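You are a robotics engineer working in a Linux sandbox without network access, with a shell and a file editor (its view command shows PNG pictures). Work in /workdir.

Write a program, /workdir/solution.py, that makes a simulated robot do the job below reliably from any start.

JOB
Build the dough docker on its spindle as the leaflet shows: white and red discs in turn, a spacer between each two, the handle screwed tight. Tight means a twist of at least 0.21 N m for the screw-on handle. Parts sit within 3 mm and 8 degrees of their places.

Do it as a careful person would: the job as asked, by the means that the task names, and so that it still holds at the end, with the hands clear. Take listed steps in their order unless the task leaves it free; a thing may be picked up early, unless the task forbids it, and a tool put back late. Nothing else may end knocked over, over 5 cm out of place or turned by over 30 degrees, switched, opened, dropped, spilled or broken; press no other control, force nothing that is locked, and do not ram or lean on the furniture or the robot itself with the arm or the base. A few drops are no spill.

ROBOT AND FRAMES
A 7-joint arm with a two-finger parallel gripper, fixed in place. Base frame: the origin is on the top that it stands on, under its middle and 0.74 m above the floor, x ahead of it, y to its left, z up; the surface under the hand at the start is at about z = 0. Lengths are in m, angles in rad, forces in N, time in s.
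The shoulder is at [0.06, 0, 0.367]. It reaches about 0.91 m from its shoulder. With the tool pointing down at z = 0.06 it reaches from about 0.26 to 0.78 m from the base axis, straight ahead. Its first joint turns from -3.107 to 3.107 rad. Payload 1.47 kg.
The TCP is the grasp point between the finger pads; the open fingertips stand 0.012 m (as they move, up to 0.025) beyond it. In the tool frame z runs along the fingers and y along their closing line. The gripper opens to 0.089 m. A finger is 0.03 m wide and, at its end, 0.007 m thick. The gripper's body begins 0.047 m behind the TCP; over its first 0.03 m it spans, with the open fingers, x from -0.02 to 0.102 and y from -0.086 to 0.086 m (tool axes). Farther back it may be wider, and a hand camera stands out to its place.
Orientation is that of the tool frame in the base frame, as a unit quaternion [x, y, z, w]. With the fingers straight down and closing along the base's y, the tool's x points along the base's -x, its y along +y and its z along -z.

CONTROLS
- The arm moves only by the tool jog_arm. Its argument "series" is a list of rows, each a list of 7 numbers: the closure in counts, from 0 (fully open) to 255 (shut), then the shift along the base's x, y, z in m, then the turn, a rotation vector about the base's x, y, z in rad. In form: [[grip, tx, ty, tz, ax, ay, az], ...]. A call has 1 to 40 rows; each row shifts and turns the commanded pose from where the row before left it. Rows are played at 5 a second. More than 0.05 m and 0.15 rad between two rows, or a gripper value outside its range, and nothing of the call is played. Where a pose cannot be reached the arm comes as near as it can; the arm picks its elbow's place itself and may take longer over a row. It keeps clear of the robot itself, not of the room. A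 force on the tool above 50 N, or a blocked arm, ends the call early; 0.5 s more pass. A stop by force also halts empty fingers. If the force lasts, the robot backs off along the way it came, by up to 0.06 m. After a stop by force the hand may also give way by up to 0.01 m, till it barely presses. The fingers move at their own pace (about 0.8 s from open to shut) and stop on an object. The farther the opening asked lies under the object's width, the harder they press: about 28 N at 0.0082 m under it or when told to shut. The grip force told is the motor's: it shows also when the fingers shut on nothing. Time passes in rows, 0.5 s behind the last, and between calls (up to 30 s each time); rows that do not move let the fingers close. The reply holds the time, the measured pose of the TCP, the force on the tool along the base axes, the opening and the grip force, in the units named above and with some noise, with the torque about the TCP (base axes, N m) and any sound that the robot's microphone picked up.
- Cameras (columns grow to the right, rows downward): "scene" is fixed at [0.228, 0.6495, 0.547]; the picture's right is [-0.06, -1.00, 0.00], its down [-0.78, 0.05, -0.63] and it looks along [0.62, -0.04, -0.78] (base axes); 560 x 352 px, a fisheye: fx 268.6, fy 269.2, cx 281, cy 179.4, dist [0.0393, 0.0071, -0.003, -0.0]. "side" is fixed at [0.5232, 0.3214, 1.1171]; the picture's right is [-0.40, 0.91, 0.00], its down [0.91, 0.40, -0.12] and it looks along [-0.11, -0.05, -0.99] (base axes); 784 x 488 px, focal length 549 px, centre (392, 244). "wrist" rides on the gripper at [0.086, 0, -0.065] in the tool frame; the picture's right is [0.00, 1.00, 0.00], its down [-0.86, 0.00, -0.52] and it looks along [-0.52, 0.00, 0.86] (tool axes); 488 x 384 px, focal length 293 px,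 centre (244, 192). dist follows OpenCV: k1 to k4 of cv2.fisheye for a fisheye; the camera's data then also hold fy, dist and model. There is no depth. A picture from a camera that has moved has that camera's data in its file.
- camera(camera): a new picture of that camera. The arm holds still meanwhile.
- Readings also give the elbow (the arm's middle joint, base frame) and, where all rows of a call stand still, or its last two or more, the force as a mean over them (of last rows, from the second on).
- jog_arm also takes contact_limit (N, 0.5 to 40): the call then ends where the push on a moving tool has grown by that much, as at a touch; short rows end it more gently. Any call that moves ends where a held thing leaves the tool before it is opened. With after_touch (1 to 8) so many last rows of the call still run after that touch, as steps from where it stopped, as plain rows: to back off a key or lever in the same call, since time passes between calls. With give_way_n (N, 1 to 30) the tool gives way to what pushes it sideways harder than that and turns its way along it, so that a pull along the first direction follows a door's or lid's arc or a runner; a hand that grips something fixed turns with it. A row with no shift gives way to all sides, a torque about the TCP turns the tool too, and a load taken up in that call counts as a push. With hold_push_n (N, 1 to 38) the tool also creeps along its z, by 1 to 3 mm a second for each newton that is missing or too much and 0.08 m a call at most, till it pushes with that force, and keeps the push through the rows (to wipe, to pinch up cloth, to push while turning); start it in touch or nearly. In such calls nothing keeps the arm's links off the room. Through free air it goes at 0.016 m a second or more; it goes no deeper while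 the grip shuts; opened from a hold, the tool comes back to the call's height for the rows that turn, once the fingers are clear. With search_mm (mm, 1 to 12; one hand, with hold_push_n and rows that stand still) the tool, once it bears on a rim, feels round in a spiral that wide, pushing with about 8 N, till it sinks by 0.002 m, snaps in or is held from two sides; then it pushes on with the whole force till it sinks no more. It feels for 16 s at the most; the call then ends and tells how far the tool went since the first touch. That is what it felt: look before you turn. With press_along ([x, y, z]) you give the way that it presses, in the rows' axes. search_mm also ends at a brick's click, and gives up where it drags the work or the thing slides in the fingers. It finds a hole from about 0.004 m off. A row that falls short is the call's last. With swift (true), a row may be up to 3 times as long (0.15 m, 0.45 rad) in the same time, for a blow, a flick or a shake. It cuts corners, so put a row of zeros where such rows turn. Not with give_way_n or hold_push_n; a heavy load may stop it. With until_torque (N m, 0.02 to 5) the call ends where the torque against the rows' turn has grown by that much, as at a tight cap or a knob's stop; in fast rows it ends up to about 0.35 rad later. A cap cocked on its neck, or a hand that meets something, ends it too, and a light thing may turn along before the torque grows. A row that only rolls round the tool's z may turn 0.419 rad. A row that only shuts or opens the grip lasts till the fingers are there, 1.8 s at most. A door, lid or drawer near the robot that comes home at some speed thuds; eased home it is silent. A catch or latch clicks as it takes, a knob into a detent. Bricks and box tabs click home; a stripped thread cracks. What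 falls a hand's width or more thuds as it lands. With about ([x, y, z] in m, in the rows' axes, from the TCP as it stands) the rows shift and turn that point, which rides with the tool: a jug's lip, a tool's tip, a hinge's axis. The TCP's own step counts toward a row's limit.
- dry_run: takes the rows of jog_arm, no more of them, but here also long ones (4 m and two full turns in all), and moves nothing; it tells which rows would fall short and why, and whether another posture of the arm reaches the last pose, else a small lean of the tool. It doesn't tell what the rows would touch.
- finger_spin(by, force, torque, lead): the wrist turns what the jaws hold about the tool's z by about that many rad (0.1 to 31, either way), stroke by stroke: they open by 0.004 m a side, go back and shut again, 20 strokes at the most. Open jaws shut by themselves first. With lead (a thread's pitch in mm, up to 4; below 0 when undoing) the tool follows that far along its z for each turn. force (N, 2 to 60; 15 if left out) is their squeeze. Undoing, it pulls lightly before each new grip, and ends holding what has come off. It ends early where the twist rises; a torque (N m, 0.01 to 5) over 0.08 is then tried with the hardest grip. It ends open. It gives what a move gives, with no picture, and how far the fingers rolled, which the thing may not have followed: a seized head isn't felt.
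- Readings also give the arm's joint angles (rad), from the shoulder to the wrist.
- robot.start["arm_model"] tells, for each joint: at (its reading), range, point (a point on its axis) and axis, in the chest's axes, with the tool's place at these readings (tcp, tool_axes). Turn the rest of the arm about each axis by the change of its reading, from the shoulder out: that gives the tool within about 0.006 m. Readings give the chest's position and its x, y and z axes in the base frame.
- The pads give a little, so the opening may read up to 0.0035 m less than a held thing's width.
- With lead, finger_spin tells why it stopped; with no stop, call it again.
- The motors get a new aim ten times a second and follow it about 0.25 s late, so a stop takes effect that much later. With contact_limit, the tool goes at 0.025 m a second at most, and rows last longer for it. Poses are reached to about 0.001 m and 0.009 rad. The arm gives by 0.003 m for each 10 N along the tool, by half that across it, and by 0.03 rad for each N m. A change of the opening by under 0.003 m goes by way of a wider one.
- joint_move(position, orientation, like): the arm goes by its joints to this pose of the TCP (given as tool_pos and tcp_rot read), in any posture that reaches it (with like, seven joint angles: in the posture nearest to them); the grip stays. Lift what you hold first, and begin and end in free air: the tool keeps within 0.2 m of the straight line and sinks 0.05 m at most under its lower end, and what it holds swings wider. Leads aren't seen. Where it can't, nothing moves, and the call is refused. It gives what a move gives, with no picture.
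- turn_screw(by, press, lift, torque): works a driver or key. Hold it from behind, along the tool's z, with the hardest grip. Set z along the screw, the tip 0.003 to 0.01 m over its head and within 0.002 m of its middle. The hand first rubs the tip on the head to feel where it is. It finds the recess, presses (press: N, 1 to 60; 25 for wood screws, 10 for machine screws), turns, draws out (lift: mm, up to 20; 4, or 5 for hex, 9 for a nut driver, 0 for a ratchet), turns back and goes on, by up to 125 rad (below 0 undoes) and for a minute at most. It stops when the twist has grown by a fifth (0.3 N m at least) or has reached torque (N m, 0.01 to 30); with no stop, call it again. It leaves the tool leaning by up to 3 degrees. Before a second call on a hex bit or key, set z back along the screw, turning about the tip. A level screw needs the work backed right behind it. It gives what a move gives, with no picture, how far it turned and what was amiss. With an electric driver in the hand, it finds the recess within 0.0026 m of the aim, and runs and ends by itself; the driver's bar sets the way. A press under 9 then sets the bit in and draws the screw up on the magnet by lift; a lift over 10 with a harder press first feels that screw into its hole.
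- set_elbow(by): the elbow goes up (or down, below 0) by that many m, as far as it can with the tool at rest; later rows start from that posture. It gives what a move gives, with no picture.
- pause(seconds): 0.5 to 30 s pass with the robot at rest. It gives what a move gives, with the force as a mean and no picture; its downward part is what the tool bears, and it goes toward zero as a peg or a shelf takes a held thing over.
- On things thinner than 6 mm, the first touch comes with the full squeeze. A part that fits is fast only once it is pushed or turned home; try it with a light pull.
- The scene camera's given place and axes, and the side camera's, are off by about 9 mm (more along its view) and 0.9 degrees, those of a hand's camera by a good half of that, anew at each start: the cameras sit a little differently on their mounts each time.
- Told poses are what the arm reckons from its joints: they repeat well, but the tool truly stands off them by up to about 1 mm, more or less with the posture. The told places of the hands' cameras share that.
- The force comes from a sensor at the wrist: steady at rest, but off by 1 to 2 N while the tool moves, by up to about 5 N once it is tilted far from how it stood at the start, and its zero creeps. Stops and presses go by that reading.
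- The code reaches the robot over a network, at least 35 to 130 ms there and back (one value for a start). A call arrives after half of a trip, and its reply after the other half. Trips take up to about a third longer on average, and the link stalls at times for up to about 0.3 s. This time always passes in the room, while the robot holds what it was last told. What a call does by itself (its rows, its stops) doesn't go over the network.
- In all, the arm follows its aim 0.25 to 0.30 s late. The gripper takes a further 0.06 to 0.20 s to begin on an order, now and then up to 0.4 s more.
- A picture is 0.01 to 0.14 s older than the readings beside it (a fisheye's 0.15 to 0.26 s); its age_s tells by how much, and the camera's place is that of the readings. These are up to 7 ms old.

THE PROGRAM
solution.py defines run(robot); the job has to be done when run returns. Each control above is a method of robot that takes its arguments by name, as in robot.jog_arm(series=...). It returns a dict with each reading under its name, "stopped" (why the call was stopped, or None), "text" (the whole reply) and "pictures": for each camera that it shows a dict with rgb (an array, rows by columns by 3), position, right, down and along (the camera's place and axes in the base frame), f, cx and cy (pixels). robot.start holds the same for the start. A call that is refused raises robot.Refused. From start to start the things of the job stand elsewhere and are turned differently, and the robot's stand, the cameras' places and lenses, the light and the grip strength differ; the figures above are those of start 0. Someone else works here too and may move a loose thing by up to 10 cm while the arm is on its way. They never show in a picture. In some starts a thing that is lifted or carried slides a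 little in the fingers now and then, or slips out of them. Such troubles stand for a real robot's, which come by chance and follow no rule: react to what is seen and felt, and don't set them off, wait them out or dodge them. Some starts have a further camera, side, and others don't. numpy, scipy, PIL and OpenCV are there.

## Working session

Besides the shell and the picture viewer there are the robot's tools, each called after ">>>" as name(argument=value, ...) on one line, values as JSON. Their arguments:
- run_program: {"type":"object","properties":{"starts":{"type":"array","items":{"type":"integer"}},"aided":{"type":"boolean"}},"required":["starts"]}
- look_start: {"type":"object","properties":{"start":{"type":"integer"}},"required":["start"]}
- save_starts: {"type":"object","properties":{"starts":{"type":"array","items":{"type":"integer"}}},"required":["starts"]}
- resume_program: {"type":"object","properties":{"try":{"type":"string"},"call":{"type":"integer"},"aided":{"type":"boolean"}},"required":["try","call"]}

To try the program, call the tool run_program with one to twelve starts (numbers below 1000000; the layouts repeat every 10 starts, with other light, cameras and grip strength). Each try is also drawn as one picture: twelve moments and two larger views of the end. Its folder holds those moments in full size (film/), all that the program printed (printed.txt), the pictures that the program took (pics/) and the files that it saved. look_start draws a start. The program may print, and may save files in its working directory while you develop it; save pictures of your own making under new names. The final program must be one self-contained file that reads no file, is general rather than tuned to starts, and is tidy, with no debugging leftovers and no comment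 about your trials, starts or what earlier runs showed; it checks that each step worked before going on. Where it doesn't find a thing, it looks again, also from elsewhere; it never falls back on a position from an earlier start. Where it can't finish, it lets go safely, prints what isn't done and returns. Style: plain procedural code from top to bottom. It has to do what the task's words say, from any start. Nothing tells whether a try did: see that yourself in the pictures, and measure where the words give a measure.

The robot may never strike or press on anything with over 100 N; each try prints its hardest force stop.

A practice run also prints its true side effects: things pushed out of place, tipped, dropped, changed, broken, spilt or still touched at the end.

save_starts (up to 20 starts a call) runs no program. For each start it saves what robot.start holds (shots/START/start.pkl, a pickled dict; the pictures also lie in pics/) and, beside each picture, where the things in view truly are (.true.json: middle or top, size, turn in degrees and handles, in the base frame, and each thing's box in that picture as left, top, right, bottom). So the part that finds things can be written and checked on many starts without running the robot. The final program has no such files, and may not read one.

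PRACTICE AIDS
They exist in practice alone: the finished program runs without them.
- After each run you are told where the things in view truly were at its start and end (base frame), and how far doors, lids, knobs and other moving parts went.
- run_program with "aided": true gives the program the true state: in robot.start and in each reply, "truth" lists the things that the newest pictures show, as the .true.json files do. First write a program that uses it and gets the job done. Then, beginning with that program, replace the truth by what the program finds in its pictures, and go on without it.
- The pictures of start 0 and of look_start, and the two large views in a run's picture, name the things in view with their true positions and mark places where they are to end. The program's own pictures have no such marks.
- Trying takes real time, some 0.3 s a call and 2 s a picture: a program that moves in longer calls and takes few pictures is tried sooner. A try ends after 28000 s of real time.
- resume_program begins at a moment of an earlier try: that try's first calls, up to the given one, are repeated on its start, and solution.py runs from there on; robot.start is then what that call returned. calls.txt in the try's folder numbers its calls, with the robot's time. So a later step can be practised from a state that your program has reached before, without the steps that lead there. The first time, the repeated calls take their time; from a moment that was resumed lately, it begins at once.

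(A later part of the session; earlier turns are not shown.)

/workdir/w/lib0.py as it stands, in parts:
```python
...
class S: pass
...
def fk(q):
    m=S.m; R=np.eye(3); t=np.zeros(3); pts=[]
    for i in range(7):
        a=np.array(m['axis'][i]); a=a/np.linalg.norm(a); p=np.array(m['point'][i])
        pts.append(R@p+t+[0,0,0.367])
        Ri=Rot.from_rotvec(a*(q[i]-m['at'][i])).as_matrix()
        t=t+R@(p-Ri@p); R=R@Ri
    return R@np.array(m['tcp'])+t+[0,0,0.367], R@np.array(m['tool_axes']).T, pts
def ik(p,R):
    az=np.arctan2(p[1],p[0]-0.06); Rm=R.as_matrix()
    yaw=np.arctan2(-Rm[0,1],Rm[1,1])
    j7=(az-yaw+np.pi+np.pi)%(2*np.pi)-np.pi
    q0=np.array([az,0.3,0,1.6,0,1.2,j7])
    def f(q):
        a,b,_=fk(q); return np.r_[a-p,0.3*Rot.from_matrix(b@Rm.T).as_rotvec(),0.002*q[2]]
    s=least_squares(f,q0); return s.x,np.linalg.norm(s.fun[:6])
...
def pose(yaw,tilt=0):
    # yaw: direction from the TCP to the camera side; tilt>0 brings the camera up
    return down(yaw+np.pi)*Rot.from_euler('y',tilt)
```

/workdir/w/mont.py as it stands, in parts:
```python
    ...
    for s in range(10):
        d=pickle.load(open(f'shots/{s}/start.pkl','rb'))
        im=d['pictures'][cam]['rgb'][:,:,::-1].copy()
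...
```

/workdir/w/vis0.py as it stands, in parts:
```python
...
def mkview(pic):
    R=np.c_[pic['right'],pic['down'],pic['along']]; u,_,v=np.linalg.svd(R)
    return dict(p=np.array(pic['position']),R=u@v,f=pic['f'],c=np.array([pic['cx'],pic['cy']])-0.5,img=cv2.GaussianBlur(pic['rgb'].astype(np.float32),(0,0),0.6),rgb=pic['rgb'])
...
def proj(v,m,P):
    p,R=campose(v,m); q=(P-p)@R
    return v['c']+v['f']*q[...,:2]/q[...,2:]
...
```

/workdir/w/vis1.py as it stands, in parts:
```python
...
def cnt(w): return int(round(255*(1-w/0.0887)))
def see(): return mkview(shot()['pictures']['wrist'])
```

View /workdir/w/a.png

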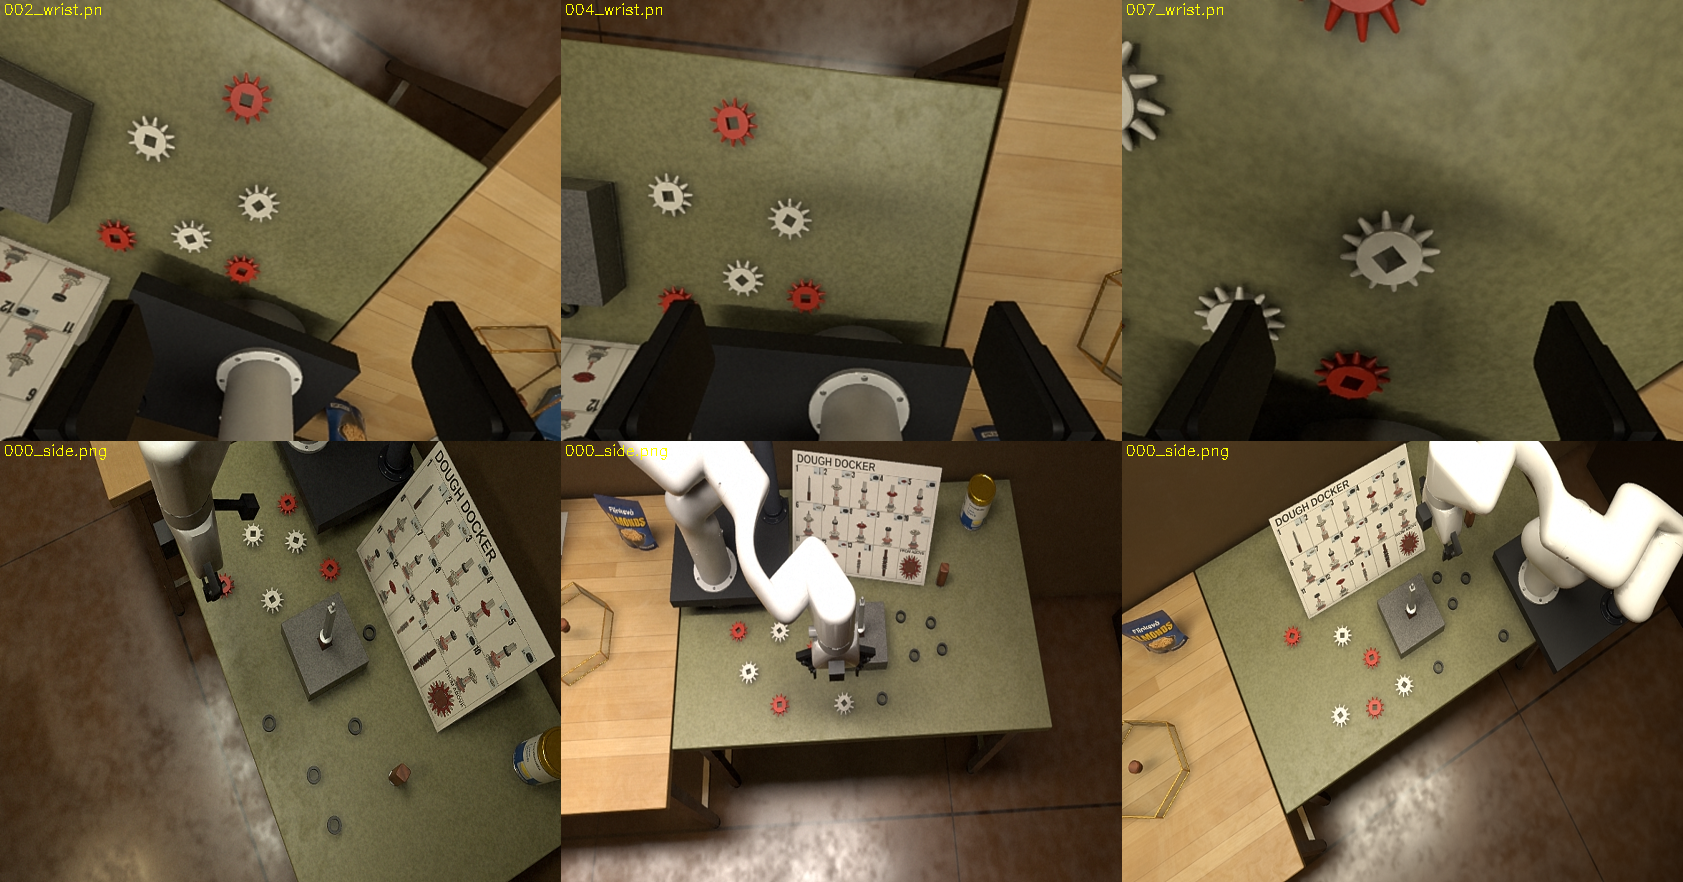

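```bash
cd /workdir; cat > w/z.py <<'E'
import sys; sys.path.insert(0,'w')
from vis0 import *
def ray(v,uv,z):
    d=v['R']@np.r_[(np.array(uv)-v['c'])/v['f'],1]; return v['p']+d*(z-v['p'][2])/d[2]
def ortho(v,z,x0,x1,y0,y1,res=0.001):
    X,Y=np.meshgrid(np.arange(x0,x1,res),np.arange(y1,y0,-res)); uv=proj(v,np.zeros(6),np.dstack([X,Y,0*X+z]))
    im=cv2.remap(v['rgb'][:,:,::-1],uv[...,0].astype('f4'),uv[...,1].astype('f4'),cv2.INTER_CUBIC)
    im=(255*(im/255.)**0.55).astype('u1')
    for g in np.arange(-1,1,0.05):
        a=int(round((g-x0)/res)); b=int(round((y1-g)/res))
        cv2.line(im,(a,0),(a,8),(0,255,255));cv2.line(im,(0,b),(8,b),(0,255,255)); cv2.putText(im,'%.2f'%g,(a,18),0,0.3,(0,255,255)); cv2.putText(im,'%.2f'%g,(10,b+3),0,0.3,(0,255,255))
    return im
vs=[mkview(pickle.load(open(f'runs/007_start9/shot_{i}.pkl','rb'))['pictures']['wrist']) for i in (1,2)]+[mkview(pickle.load(open(f'shots/{s}/start.pkl','rb'))['pictures']['side']) for s in (6,)]
a=np.hstack([ortho(v,0.1,-0.25,0.25,-0.25,0.3) for v in vs])
ims=[]
for s,cam,box in [(7,'scene',(290,80,410,230)),(3,'scene',(240,50,360,200)),(9,'side',(170,20,410,320))]:
    im=pickle.load(open(f'shots/{s}/start.pkl','rb'))['pictures'][cam]['rgb'][box[1]:box[3],box[0]:box[2],::-1]
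    ims.append(cv2.resize((255*(im/255.)**0.6).astype('u1'),(500,625),interpolation=cv2.INTER_CUBIC))
cv2.imwrite('w/a.png',np.vstack([a,np.hstack(ims)]))
E
python3 w/z.py; grep -E '^(0.72 -0.5 0 |0 0 0 )' runs/007_start9/printed.txt | head -3; python3 - <<'E'
import json,glob
seen={}
for f in glob.glob('/workdir/shots/*/pics/*.true.json'):
    s=int(f.split('/')[3])%10
    for t in json.load(open(f))['things']:
        if t['name'] not in('pin disc','spacer ring','screw-on handle','docker spindle'): seen[(t['name'],s)]=(t['centre'],t['size'],t['yaw'])
for k in sorted(seen): print(k,seen[k])
E
```

```text
0 0 0 0.12 True would fall short: row 2 (row 2: the arm would meet the robot's body; short by 0.02 m and 0.0 rad; no clear posture reaches the last pose from here; it does with the tool  [ 0.    0.57 -0.    3.26  0.   -0.69 -0.  ]
0.72 -0.5 0 0.14 True would fall short: row 2 (row 2: the arm would meet the robot's body; short by 0.016 m and 0.0 rad; no clear posture reaches the last pose from here; it does with the tool [ 0.72  0.34  0.    2.9   0.    0.41 -0.  ]
('corn starch tin', 3) ([-0.311, -0.353, 0.064], [0.086, 0.086, 0.128], 125.0)
('granite holder', 0) ([0.396, 0.212, 0.028], [0.156, 0.156, 0.056], -135.0)
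('granite holder', 1) ([0.212, -0.396, 0.028], [0.156, 0.156, 0.056], 135.0)
('granite holder', 2) ([0.212, -0.396, 0.028], [0.156, 0.156, 0.056], 135.0)
('granite holder', 3) ([0.212, -0.396, 0.028], [0.156, 0.156, 0.056], 135.0)
('granite holder', 4) ([0.22, 0.42, 0.028], [0.156, 0.156, 0.056], 90.0)
('granite holder', 5) ([0.22, 0.42, 0.028], [0.156, 0.156, 0.056], 90.0)
('granite holder', 6) ([0.43, -0.13, 0.028], [0.156, 0.156, 0.056], -180.0)
('granite holder', 7) ([0.353, -0.255, 0.028], [0.156, 0.156, 0.056], 135.0)
('granite holder', 8) ([0.43, -0.13, 0.028], [0.156, 0.156, 0.056], -180.0)
('granite holder', 9) ([0.22, 0.42, 0.028], [0.156, 0.156, 0.056], 90.0)
('leaflet', 0) ([0.657, 0.131, 0.133], [0.42, 0.193, 0.265], -132.0)
('leaflet', 1) ([-0.067, -0.54, 0.133], [0.42, 0.193, 0.265], 137.0)
('leaflet', 2) ([-0.02, -0.606, 0.133], [0.42, 0.193, 0.265], 126.0)
('leaflet', 3) ([0.119, -0.624, 0.133], [0.42, 0.193, 0.265], 143.0)
('leaflet', 5) ([-0.053, 0.429, 0.133], [0.42, 0.193, 0.265], 104.0)
('leaflet', 6) ([0.5, -0.376, 0.133], [0.42, 0.193, 0.265], 178.0)
('leaflet', 8) ([0.512, -0.41, 0.133], [0.42, 0.193, 0.265], -172.0)
('leaflet', 9) ([-0.052, 0.471, 0.133], [0.42, 0.193, 0.265], 89.0)
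```

View /workdir/w/a.png

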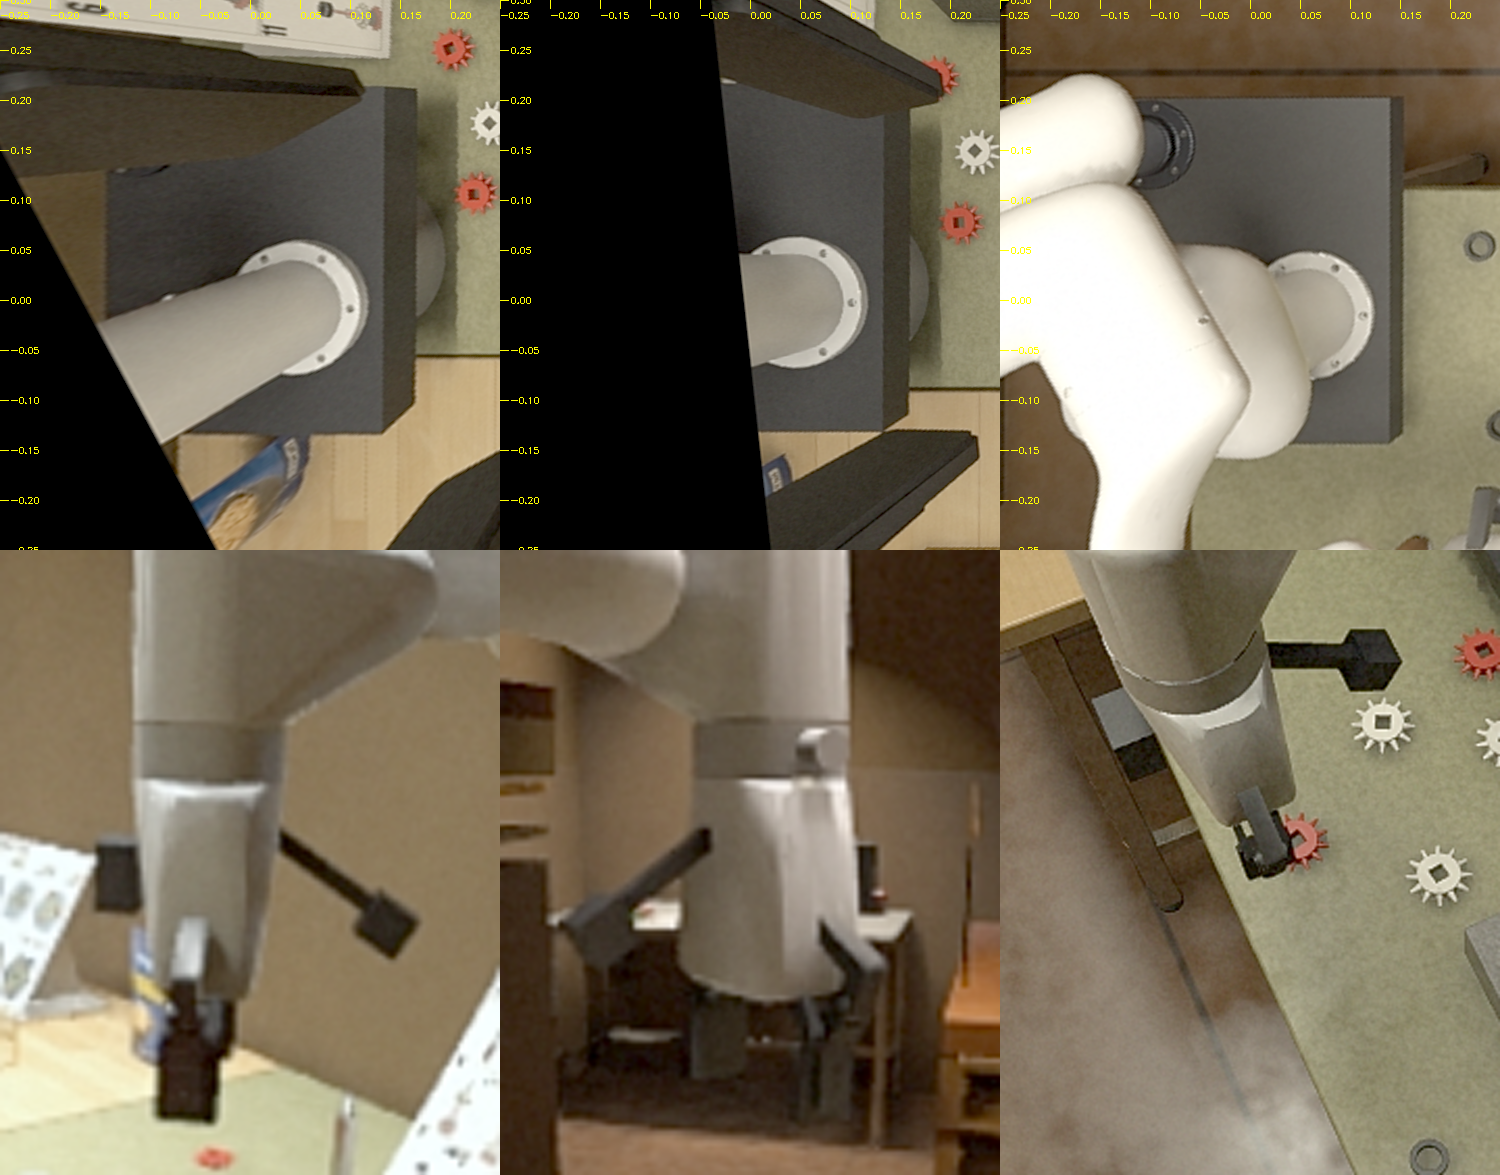

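```bash
cd /workdir; cat > w/k.py <<'E'
import sys; sys.path.insert(0,'w')
from lib0 import *
S.m=pickle.load(open('shots/0/start.pkl','rb'))['arm_model']
q=np.zeros(7); p,R,pts=fk(q); print(p.round(4),R.round(3),np.array(pts).round(4))
for s in (1,4,7,13):
    S.m=pickle.load(open(f'shots/{s}/start.pkl','rb'))['arm_model']; print(fk(q)[0].round(4),np.array(fk(q)[2])[[3,4,6]].round(4).tolist())
for r,z,t in [(0.3,0.33,0),(0.3,0.33,0.2),(0.35,0.33,0.3),(0.4,0.33,0.54),(0.35,0.5,0.3),(0.4,0.5,0.4),(0.45,0.5,0.54),(0.45,0.55,0.54),(0.6,0.33,0.54),(0.7,0.33,0.54),(0.25,0.27,0),(0.2,0.2,0),(0.2,0.12,0),(0.15,0.12,-0.2),(0.68,0.12,0),(0.7,0.12,0),(0.68,0.025,0),(0.7,0.025,0),(0.765,0.025,0.25),(0.765,0.025,0.35),(0.806,0.025,0.42),(0.806,0.025,0.5),(0.85,0.025,0.7),(0.66,0.27,0),(0.70,0.27,0),(0.39,0.34,0)]:
    q,e=ik(np.array([0.06+r,0,z]),pose(0,t)); pts=np.array(fk(q)[2]); print(r,z,t,q[[1,3,5]].round(2),round(e,4),'elbow',pts[3][[0,2]].round(2),'wrist',pts[4][[0,2]].round(2))
E
python3 w/k.py
```

```text
[-0.0409 -0.      1.2493] [[-1.  0.  0.]
 [-0. -1.  0.]
 [ 0.  0.  1.]] [[ 6.0000e-02  0.0000e+00  3.6700e-01]
 [ 6.0000e-02  0.0000e+00  3.6700e-01]
 [ 6.0000e-02 -0.0000e+00  6.6000e-01]
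 [ 1.1250e-01  0.0000e+00  6.6000e-01]
 [ 3.5000e-02  1.0000e-04  1.0025e+00]
 [ 3.5000e-02  1.0000e-04  1.0025e+00]
 [-4.1000e-02  0.0000e+00  1.0995e+00]]
[-0.041   0.      1.2494] [[0.1125, 0.0, 0.66], [0.035, -0.0, 1.0025], [-0.041, 0.0, 1.0996]]
[-4.1000e-02 -1.0000e-04  1.2494e+00] [[0.1125, 0.0, 0.66], [0.035, -0.0, 1.0026], [-0.041, -0.0001, 1.0996]]
[-4.0900e-02 -1.0000e-04  1.2493e+00] [[0.1126, -0.0001, 0.66], [0.0351, -0.0001, 1.0025], [-0.0409, -0.0001, 1.0995]]
[-0.041  -0.      1.2492] [[0.1125, -0.0, 0.66], [0.035, 0.0001, 1.0025], [-0.041, -0.0001, 1.0995]]
0.3 0.33 0 [-0.6   2.57  1.17] 0.0 elbow [-0.06  0.64] wrist [0.28 0.58]
0.3 0.33 0.2 [-0.79  2.74  0.99] 0.0 elbow [-0.11  0.61] wrist [0.24 0.56]
0.35 0.33 0.3 [-0.65  2.7   0.79] 0.0 elbow [-0.08  0.63] wrist [0.26 0.54]
0.4 0.33 0.54 [-0.57  2.77  0.4 ] 0.0 elbow [-0.05  0.64] wrist [0.27 0.5 ]
0.35 0.5 0.3 [-0.66  2.21  1.28] 0.0 elbow [-0.08  0.63] wrist [0.26 0.71]
0.4 0.5 0.4 [-0.57  2.2   1.11] 0.0 elbow [-0.05  0.64] wrist [0.29 0.7 ]
0.45 0.5 0.54 [-0.49  2.22  0.87] 0.0 elbow [-0.03  0.65] wrist [0.32 0.67]
0.45 0.55 0.54 [-0.47  2.06  1.01] 0.0 elbow [-0.03  0.65] wrist [0.32 0.72]
0.6 0.33 0.54 [0.13 2.1  0.37] 0.0 elbow [0.15 0.65] wrist [0.47 0.5 ]
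0.7 0.33 0.54 [0.44 1.66 0.5 ] 0.0 elbow [0.23 0.61] wrist [0.57 0.5 ]
0.25 0.27 0 [-0.76  2.84  1.06] 0.0 elbow [-0.1   0.62] wrist [0.23 0.52]
0.2 0.2 0 [-0.9   3.11  0.93] 0.0 elbow [-0.14  0.59] wrist [0.18 0.45]
0.2 0.12 0 [-0.44  3.19  0.39] 0.0 elbow [-0.02  0.65] wrist [0.18 0.37]
0.15 0.12 -0.2 [-0.52  3.19  0.67] 0.0 elbow [-0.04  0.65] wrist [0.18 0.38]
0.68 0.12 0 [0.99 1.15 1.01] 0.0 elbow [0.33 0.48] wrist [0.66 0.37]
0.7 0.12 0 [1.09 0.96 1.09] 0.0 elbow [0.34 0.46] wrist [0.68 0.37]
0.68 0.025 0 [1.18 1.08 0.88] 0.0 elbow [0.35 0.43] wrist [0.66 0.27]
0.7 0.025 0 [1.29 0.87 0.98] 0.0 elbow [0.36 0.4 ] wrist [0.68 0.27]
0.765 0.025 0.25 [1.43 0.69 0.77] 0.0 elbow [0.36 0.36] wrist [0.69 0.25]
0.765 0.025 0.35 [1.31 0.96 0.52] 0.0 elbow [0.36 0.39] wrist [0.67 0.23]
0.806 0.025 0.42 [1.62 0.4  0.69] 0.0037 elbow [0.35 0.3 ] wrist [0.69 0.22]
0.806 0.025 0.5 [1.49 0.7  0.46] 0.0 elbow [0.36 0.34] wrist [0.68 0.21]
0.85 0.025 0.7 [1.71 0.4  0.32] 0.0153 elbow [0.34 0.28] wrist [0.68 0.17]
0.66 0.27 0 [0.73 1.16 1.25] 0.0 elbow [0.29 0.55] wrist [0.64 0.52]
0.7 0.27 0 [1.   0.7  1.45] 0.0 elbow [0.33 0.48] wrist [0.68 0.52]
0.39 0.34 0 [-0.27  2.29  1.13] 0.0 elbow [0.03 0.66] wrist [0.37 0.59]
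```

```bash
cd /workdir; mkdir -p src; cat > src/a_head.py <<'E'
"""Builds the dough docker: white and red pin discs in turn, a spacer between each two, the handle on top.

The wrist camera finds the parts and is calibrated on them. Each part is gripped, measured in the
fingers, lined up with the spindle and guided down it; the handle is then screwed tight.
Lengths are in m and angles in rad. A pose is a pair: position and matrix of axes, in the base frame.
"""
from types import SimpleNamespace as Record

import cv2
import numpy as np
from scipy.spatial.transform import Rotation

ORDER = ["white", "spacer", "red", "spacer", "white", "spacer", "red", "spacer", "white", "spacer", "red"]
TIGHT = 0.32

# The parts. A loose part's origin is its middle; the spindle's is on the table, under its axis.
HEIGHT = {"white": 0.012, "red": 0.012, "spacer": 0.010, "handle": 0.077}
RADIUS = {"white": 0.029, "red": 0.029, "spacer": 0.016, "handle": 0.016}
GRIP_WIDTH = {"white": 0.0565, "red": 0.0565, "spacer": 0.0315, "handle": 0.025}
PIN_PHASE = {"white": 0.0, "red": np.pi / 12}
HOLDER_HALF, HOLDER_TOP = 0.078, 0.056
COLLAR_TOP, SHAFT_TOP, STUD_TOP = 0.0885, 0.2082, 0.227
LEAFLET_WIDTH, LEAFLET_LENGTH, LEAFLET_SLOPE = 0.42, 0.297, 1.10

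# The robot.
SHOULDER = np.array([0.06, 0.0, 0.367])
UPPER_ARM, FOREARM, WRIST_BACK, WRIST_ASIDE = 0.2977, 0.3512, 0.247, 0.076
WRIST_NEAREST, WRIST_FARTHEST = 0.16, 0.643
FULL_OPENING, PALM = 0.0887, 0.047
CAMERA_PLACE = np.array([0.086, 0.0, -0.065])
CAMERA_AXES = np.array([[0.0, 1.0, 0.0], [-0.856, 0.0, -0.517], [-0.517, 0.0, 0.856]]).T
UP = np.array([0.0, 0.0, 1.0])


class Trouble(Exception):
    """A step that can't be finished."""


# ---------------------------------------------------------------- geometry

def unit(v):
    return v / np.linalg.norm(v, axis=-1, keepdims=True)


def wrap(angle, period=2 * np.pi):
    return (angle + period / 2) % period - period / 2


def turn(vector):
    return cv2.Rodrigues(np.asarray(vector, float))[0]


def turn_vector(axes):
    return Rotation.from_matrix(axes).as_rotvec()


def about_z(angle):
    return turn(angle * UP)


def heading(angle):
    angle = np.asarray(angle, float)
    return np.stack([np.cos(angle), np.sin(angle), 0 * angle], -1)


def yaw_of(axes):
    return np.arctan2(axes[1, 0], axes[0, 0])


def swing_to(a, b):
    """The shortest turn that takes direction a to direction b."""
    axis = np.cross(a, b)
    return axis / max(np.linalg.norm(axis), 1e-9) * np.arctan2(np.linalg.norm(axis), a @ b)


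def hand_axes(yaw, tilt=0.0):
    """Tool axes pointing down with the camera on the side `yaw`; a positive tilt raises the camera."""
    return about_z(yaw) @ np.diag([1.0, -1.0, -1.0]) @ turn([0, tilt, 0])


def azimuth(p):
    return np.arctan2(p[1] - SHOULDER[1], p[0] - SHOULDER[0])


def distance_out(p):
    return np.hypot(p[0] - SHOULDER[0], p[1] - SHOULDER[1])


def to_polar(pose):
    """Distance, azimuth and height about the first joint, the wrist's twist, and the sideways and inward lean."""
    p, axes = pose
    local = about_z(-azimuth(p)) @ axes
    lean = swing_to(-UP, local[:, 2])
    return np.array([distance_out(p), azimuth(p), p[2], yaw_of(turn(-lean) @ local), lean[0], lean[1]])


def from_polar(polar):
    r, az, z, twist, sideways, inward = polar
    p = SHOULDER * [1, 1, 0] + r * heading(az) + z * UP
    return p, about_z(az) @ turn([sideways, inward, 0]) @ hand_axes(twist)


def wrist_point(pose):
    p, axes = pose
    out = heading(azimuth(p))
    return p - WRIST_BACK * axes[:, 2] - WRIST_ASIDE * unit(out - (out @ axes[:, 2]) * axes[:, 2])


def stretch(pose):
    return np.linalg.norm(wrist_point(pose) - SHOULDER)


def fingertip(opening):
    """How far the fingertips stand beyond the TCP; they advance as they close."""
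    return np.sqrt(0.055 ** 2 - (opening / 2 - 0.0089) ** 2) - 0.03

E
cat > src/b_move.py <<'E'

# ---------------------------------------------------------------- moving

def note(w, reply, trust=1.0):
    """Takes in a reply. The aim follows the measured pose slowly in free moves, which evens out joint play."""
    w.reading = reply
    w.pose = np.array(reply["tool_pos"], float), Rotation.from_quat(reply["tcp_rot"]).as_matrix()
    p, axes = w.aim
    w.aim = p + trust * (w.pose[0] - p), turn(trust * turn_vector(w.pose[1] @ axes.T)) @ axes


def rows_through(start, poses, grip, step):
    rows = []
    for pose in poses:
        shift, rotation = pose[0] - start[0], turn_vector(pose[1] @ start[1].T)
        n = int(max(1, np.ceil(np.linalg.norm(shift) / step), np.ceil(np.linalg.norm(rotation) / 0.145)))
        rows += [[grip, *(shift / n).tolist(), *(rotation / n).tolist()]] * n
        start = pose
    return rows


def move(w, poses, step=0.048, **options):
    """Goes through the poses in straight lines and settles. Returns whether it got to the end."""
    rows = rows_through(w.aim, poses, w.grip, step) + [[w.grip, 0, 0, 0, 0, 0, 0]]
    for first in range(0, len(rows), 40):
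        reply = w.robot.jog_arm(series=rows[first:first + 40], **options)
        if reply["stopped"] or "out of reach" in reply["text"]:
            note(w, reply)
            if np.linalg.norm(w.pose[0] - poses[-1][0]) > 0.003 or reply["stopped"]:
                return False
            return first + 40 >= len(rows)
    w.aim = poses[-1]
    note(w, reply, 0.3)
    return True


def shift(w, vector, **options):
    return move(w, [(w.aim[0] + vector, w.aim[1])], **options)


def counts(opening):
    return int(round(255 * (1 - np.clip(opening / FULL_OPENING, 0, 1))))


def set_fingers(w, opening):
    w.grip = counts(opening)
    note(w, w.robot.jog_arm(series=[[w.grip, 0, 0, 0, 0, 0, 0]] * 3), 0.0)
    return w.reading["width"]


def sweep(poses):
    """A path through the poses that swings round the base, leaning the hand where the elbow would fold up."""
    path = []
    for start, goal in zip(poses, poses[1:]):
        a, b = to_polar(start), to_polar(goal)
        d = b - a
        length = np.linalg.norm([d[0], d[1] * max(a[0], b[0]), d[2]])
        n = int(np.ceil(max(length / 0.042, (abs(d[1] + d[3]) + np.linalg.norm(d[4:])) / 0.14, 1)))
        for i in range(1, n):
            polar = a + d * i / n
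            while stretch(from_polar(polar)) < WRIST_NEAREST and polar[5] < 0.7:
                polar[5] += 0.02
            path.append(from_polar(polar))
        path.append(goal)
    return path


def take_plain_posture(w):
    """Brings the hand high up, camera outward, with the elbow straight above the line from shoulder to wrist."""
    az = float(np.clip(azimuth(w.pose[0]), -1.3, 1.3))
    if w.pose[0][2] < 0.33:
        shift(w, (0.33 - w.pose[0][2]) * UP)
    for r in (0.42, 0.5, 0.36):
        p, axes = from_polar([r, az, 0.42, 0, 0, -0.3])
        try:
            reply = w.robot.joint_move(position=p.tolist(), orientation=Rotation.from_matrix(axes).as_quat().tolist(),
                                       like=[az, -0.4, 0.0, 2.3, 0.0, 1.0, 0.0])
        except w.robot.Refused:
            continue
        note(w, reply)
        return
    move(w, sweep([w.aim, from_polar([0.42, az, 0.42, 0, 0, -0.3])]))

E
cat > w/e6.py <<'E'
import pickle
def run(robot):
    w=Record(robot=robot,aim=(np.zeros(3),np.eye(3)),grip=0); note(w,robot.start)
    take_plain_posture(w); print(w.reading['joint angles'],w.reading['clock'])
    H=None; out=[]
    def shot():
        nonlocal H
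        r=robot.camera(camera='wrist'); out.append(r)
        for t in r['truth']:
            if t['name'] in('granite holder','docker spindle'): H=np.array(t['centre'])
    for t in robot.start['truth']:
        if t['name'] in('granite holder','docker spindle'): H=np.array(t['centre'])
    shot()
    V=[[0.36,az,0.36,0,0,-0.32] for az in np.arange(-1.5,1.51,0.6)]+[[0.6,az,0.36,0,0,-0.62] for az in np.arange(1.5,-1.51,-0.5)]
    for v in V:
        if H is None or np.linalg.norm((from_polar(v)[0]-H)[:2])<0.42:
            ok=move(w,sweep([w.aim,from_polar(v)])); print(np.round(v,2),ok,w.reading['joint angles'],'' if ok else w.reading['text']); shot()
    pickle.dump(out,open('survey.pkl','wb'))
E
cat src/a_head.py src/b_move.py w/e6.py > solution.py
```

```text
(no output)
```

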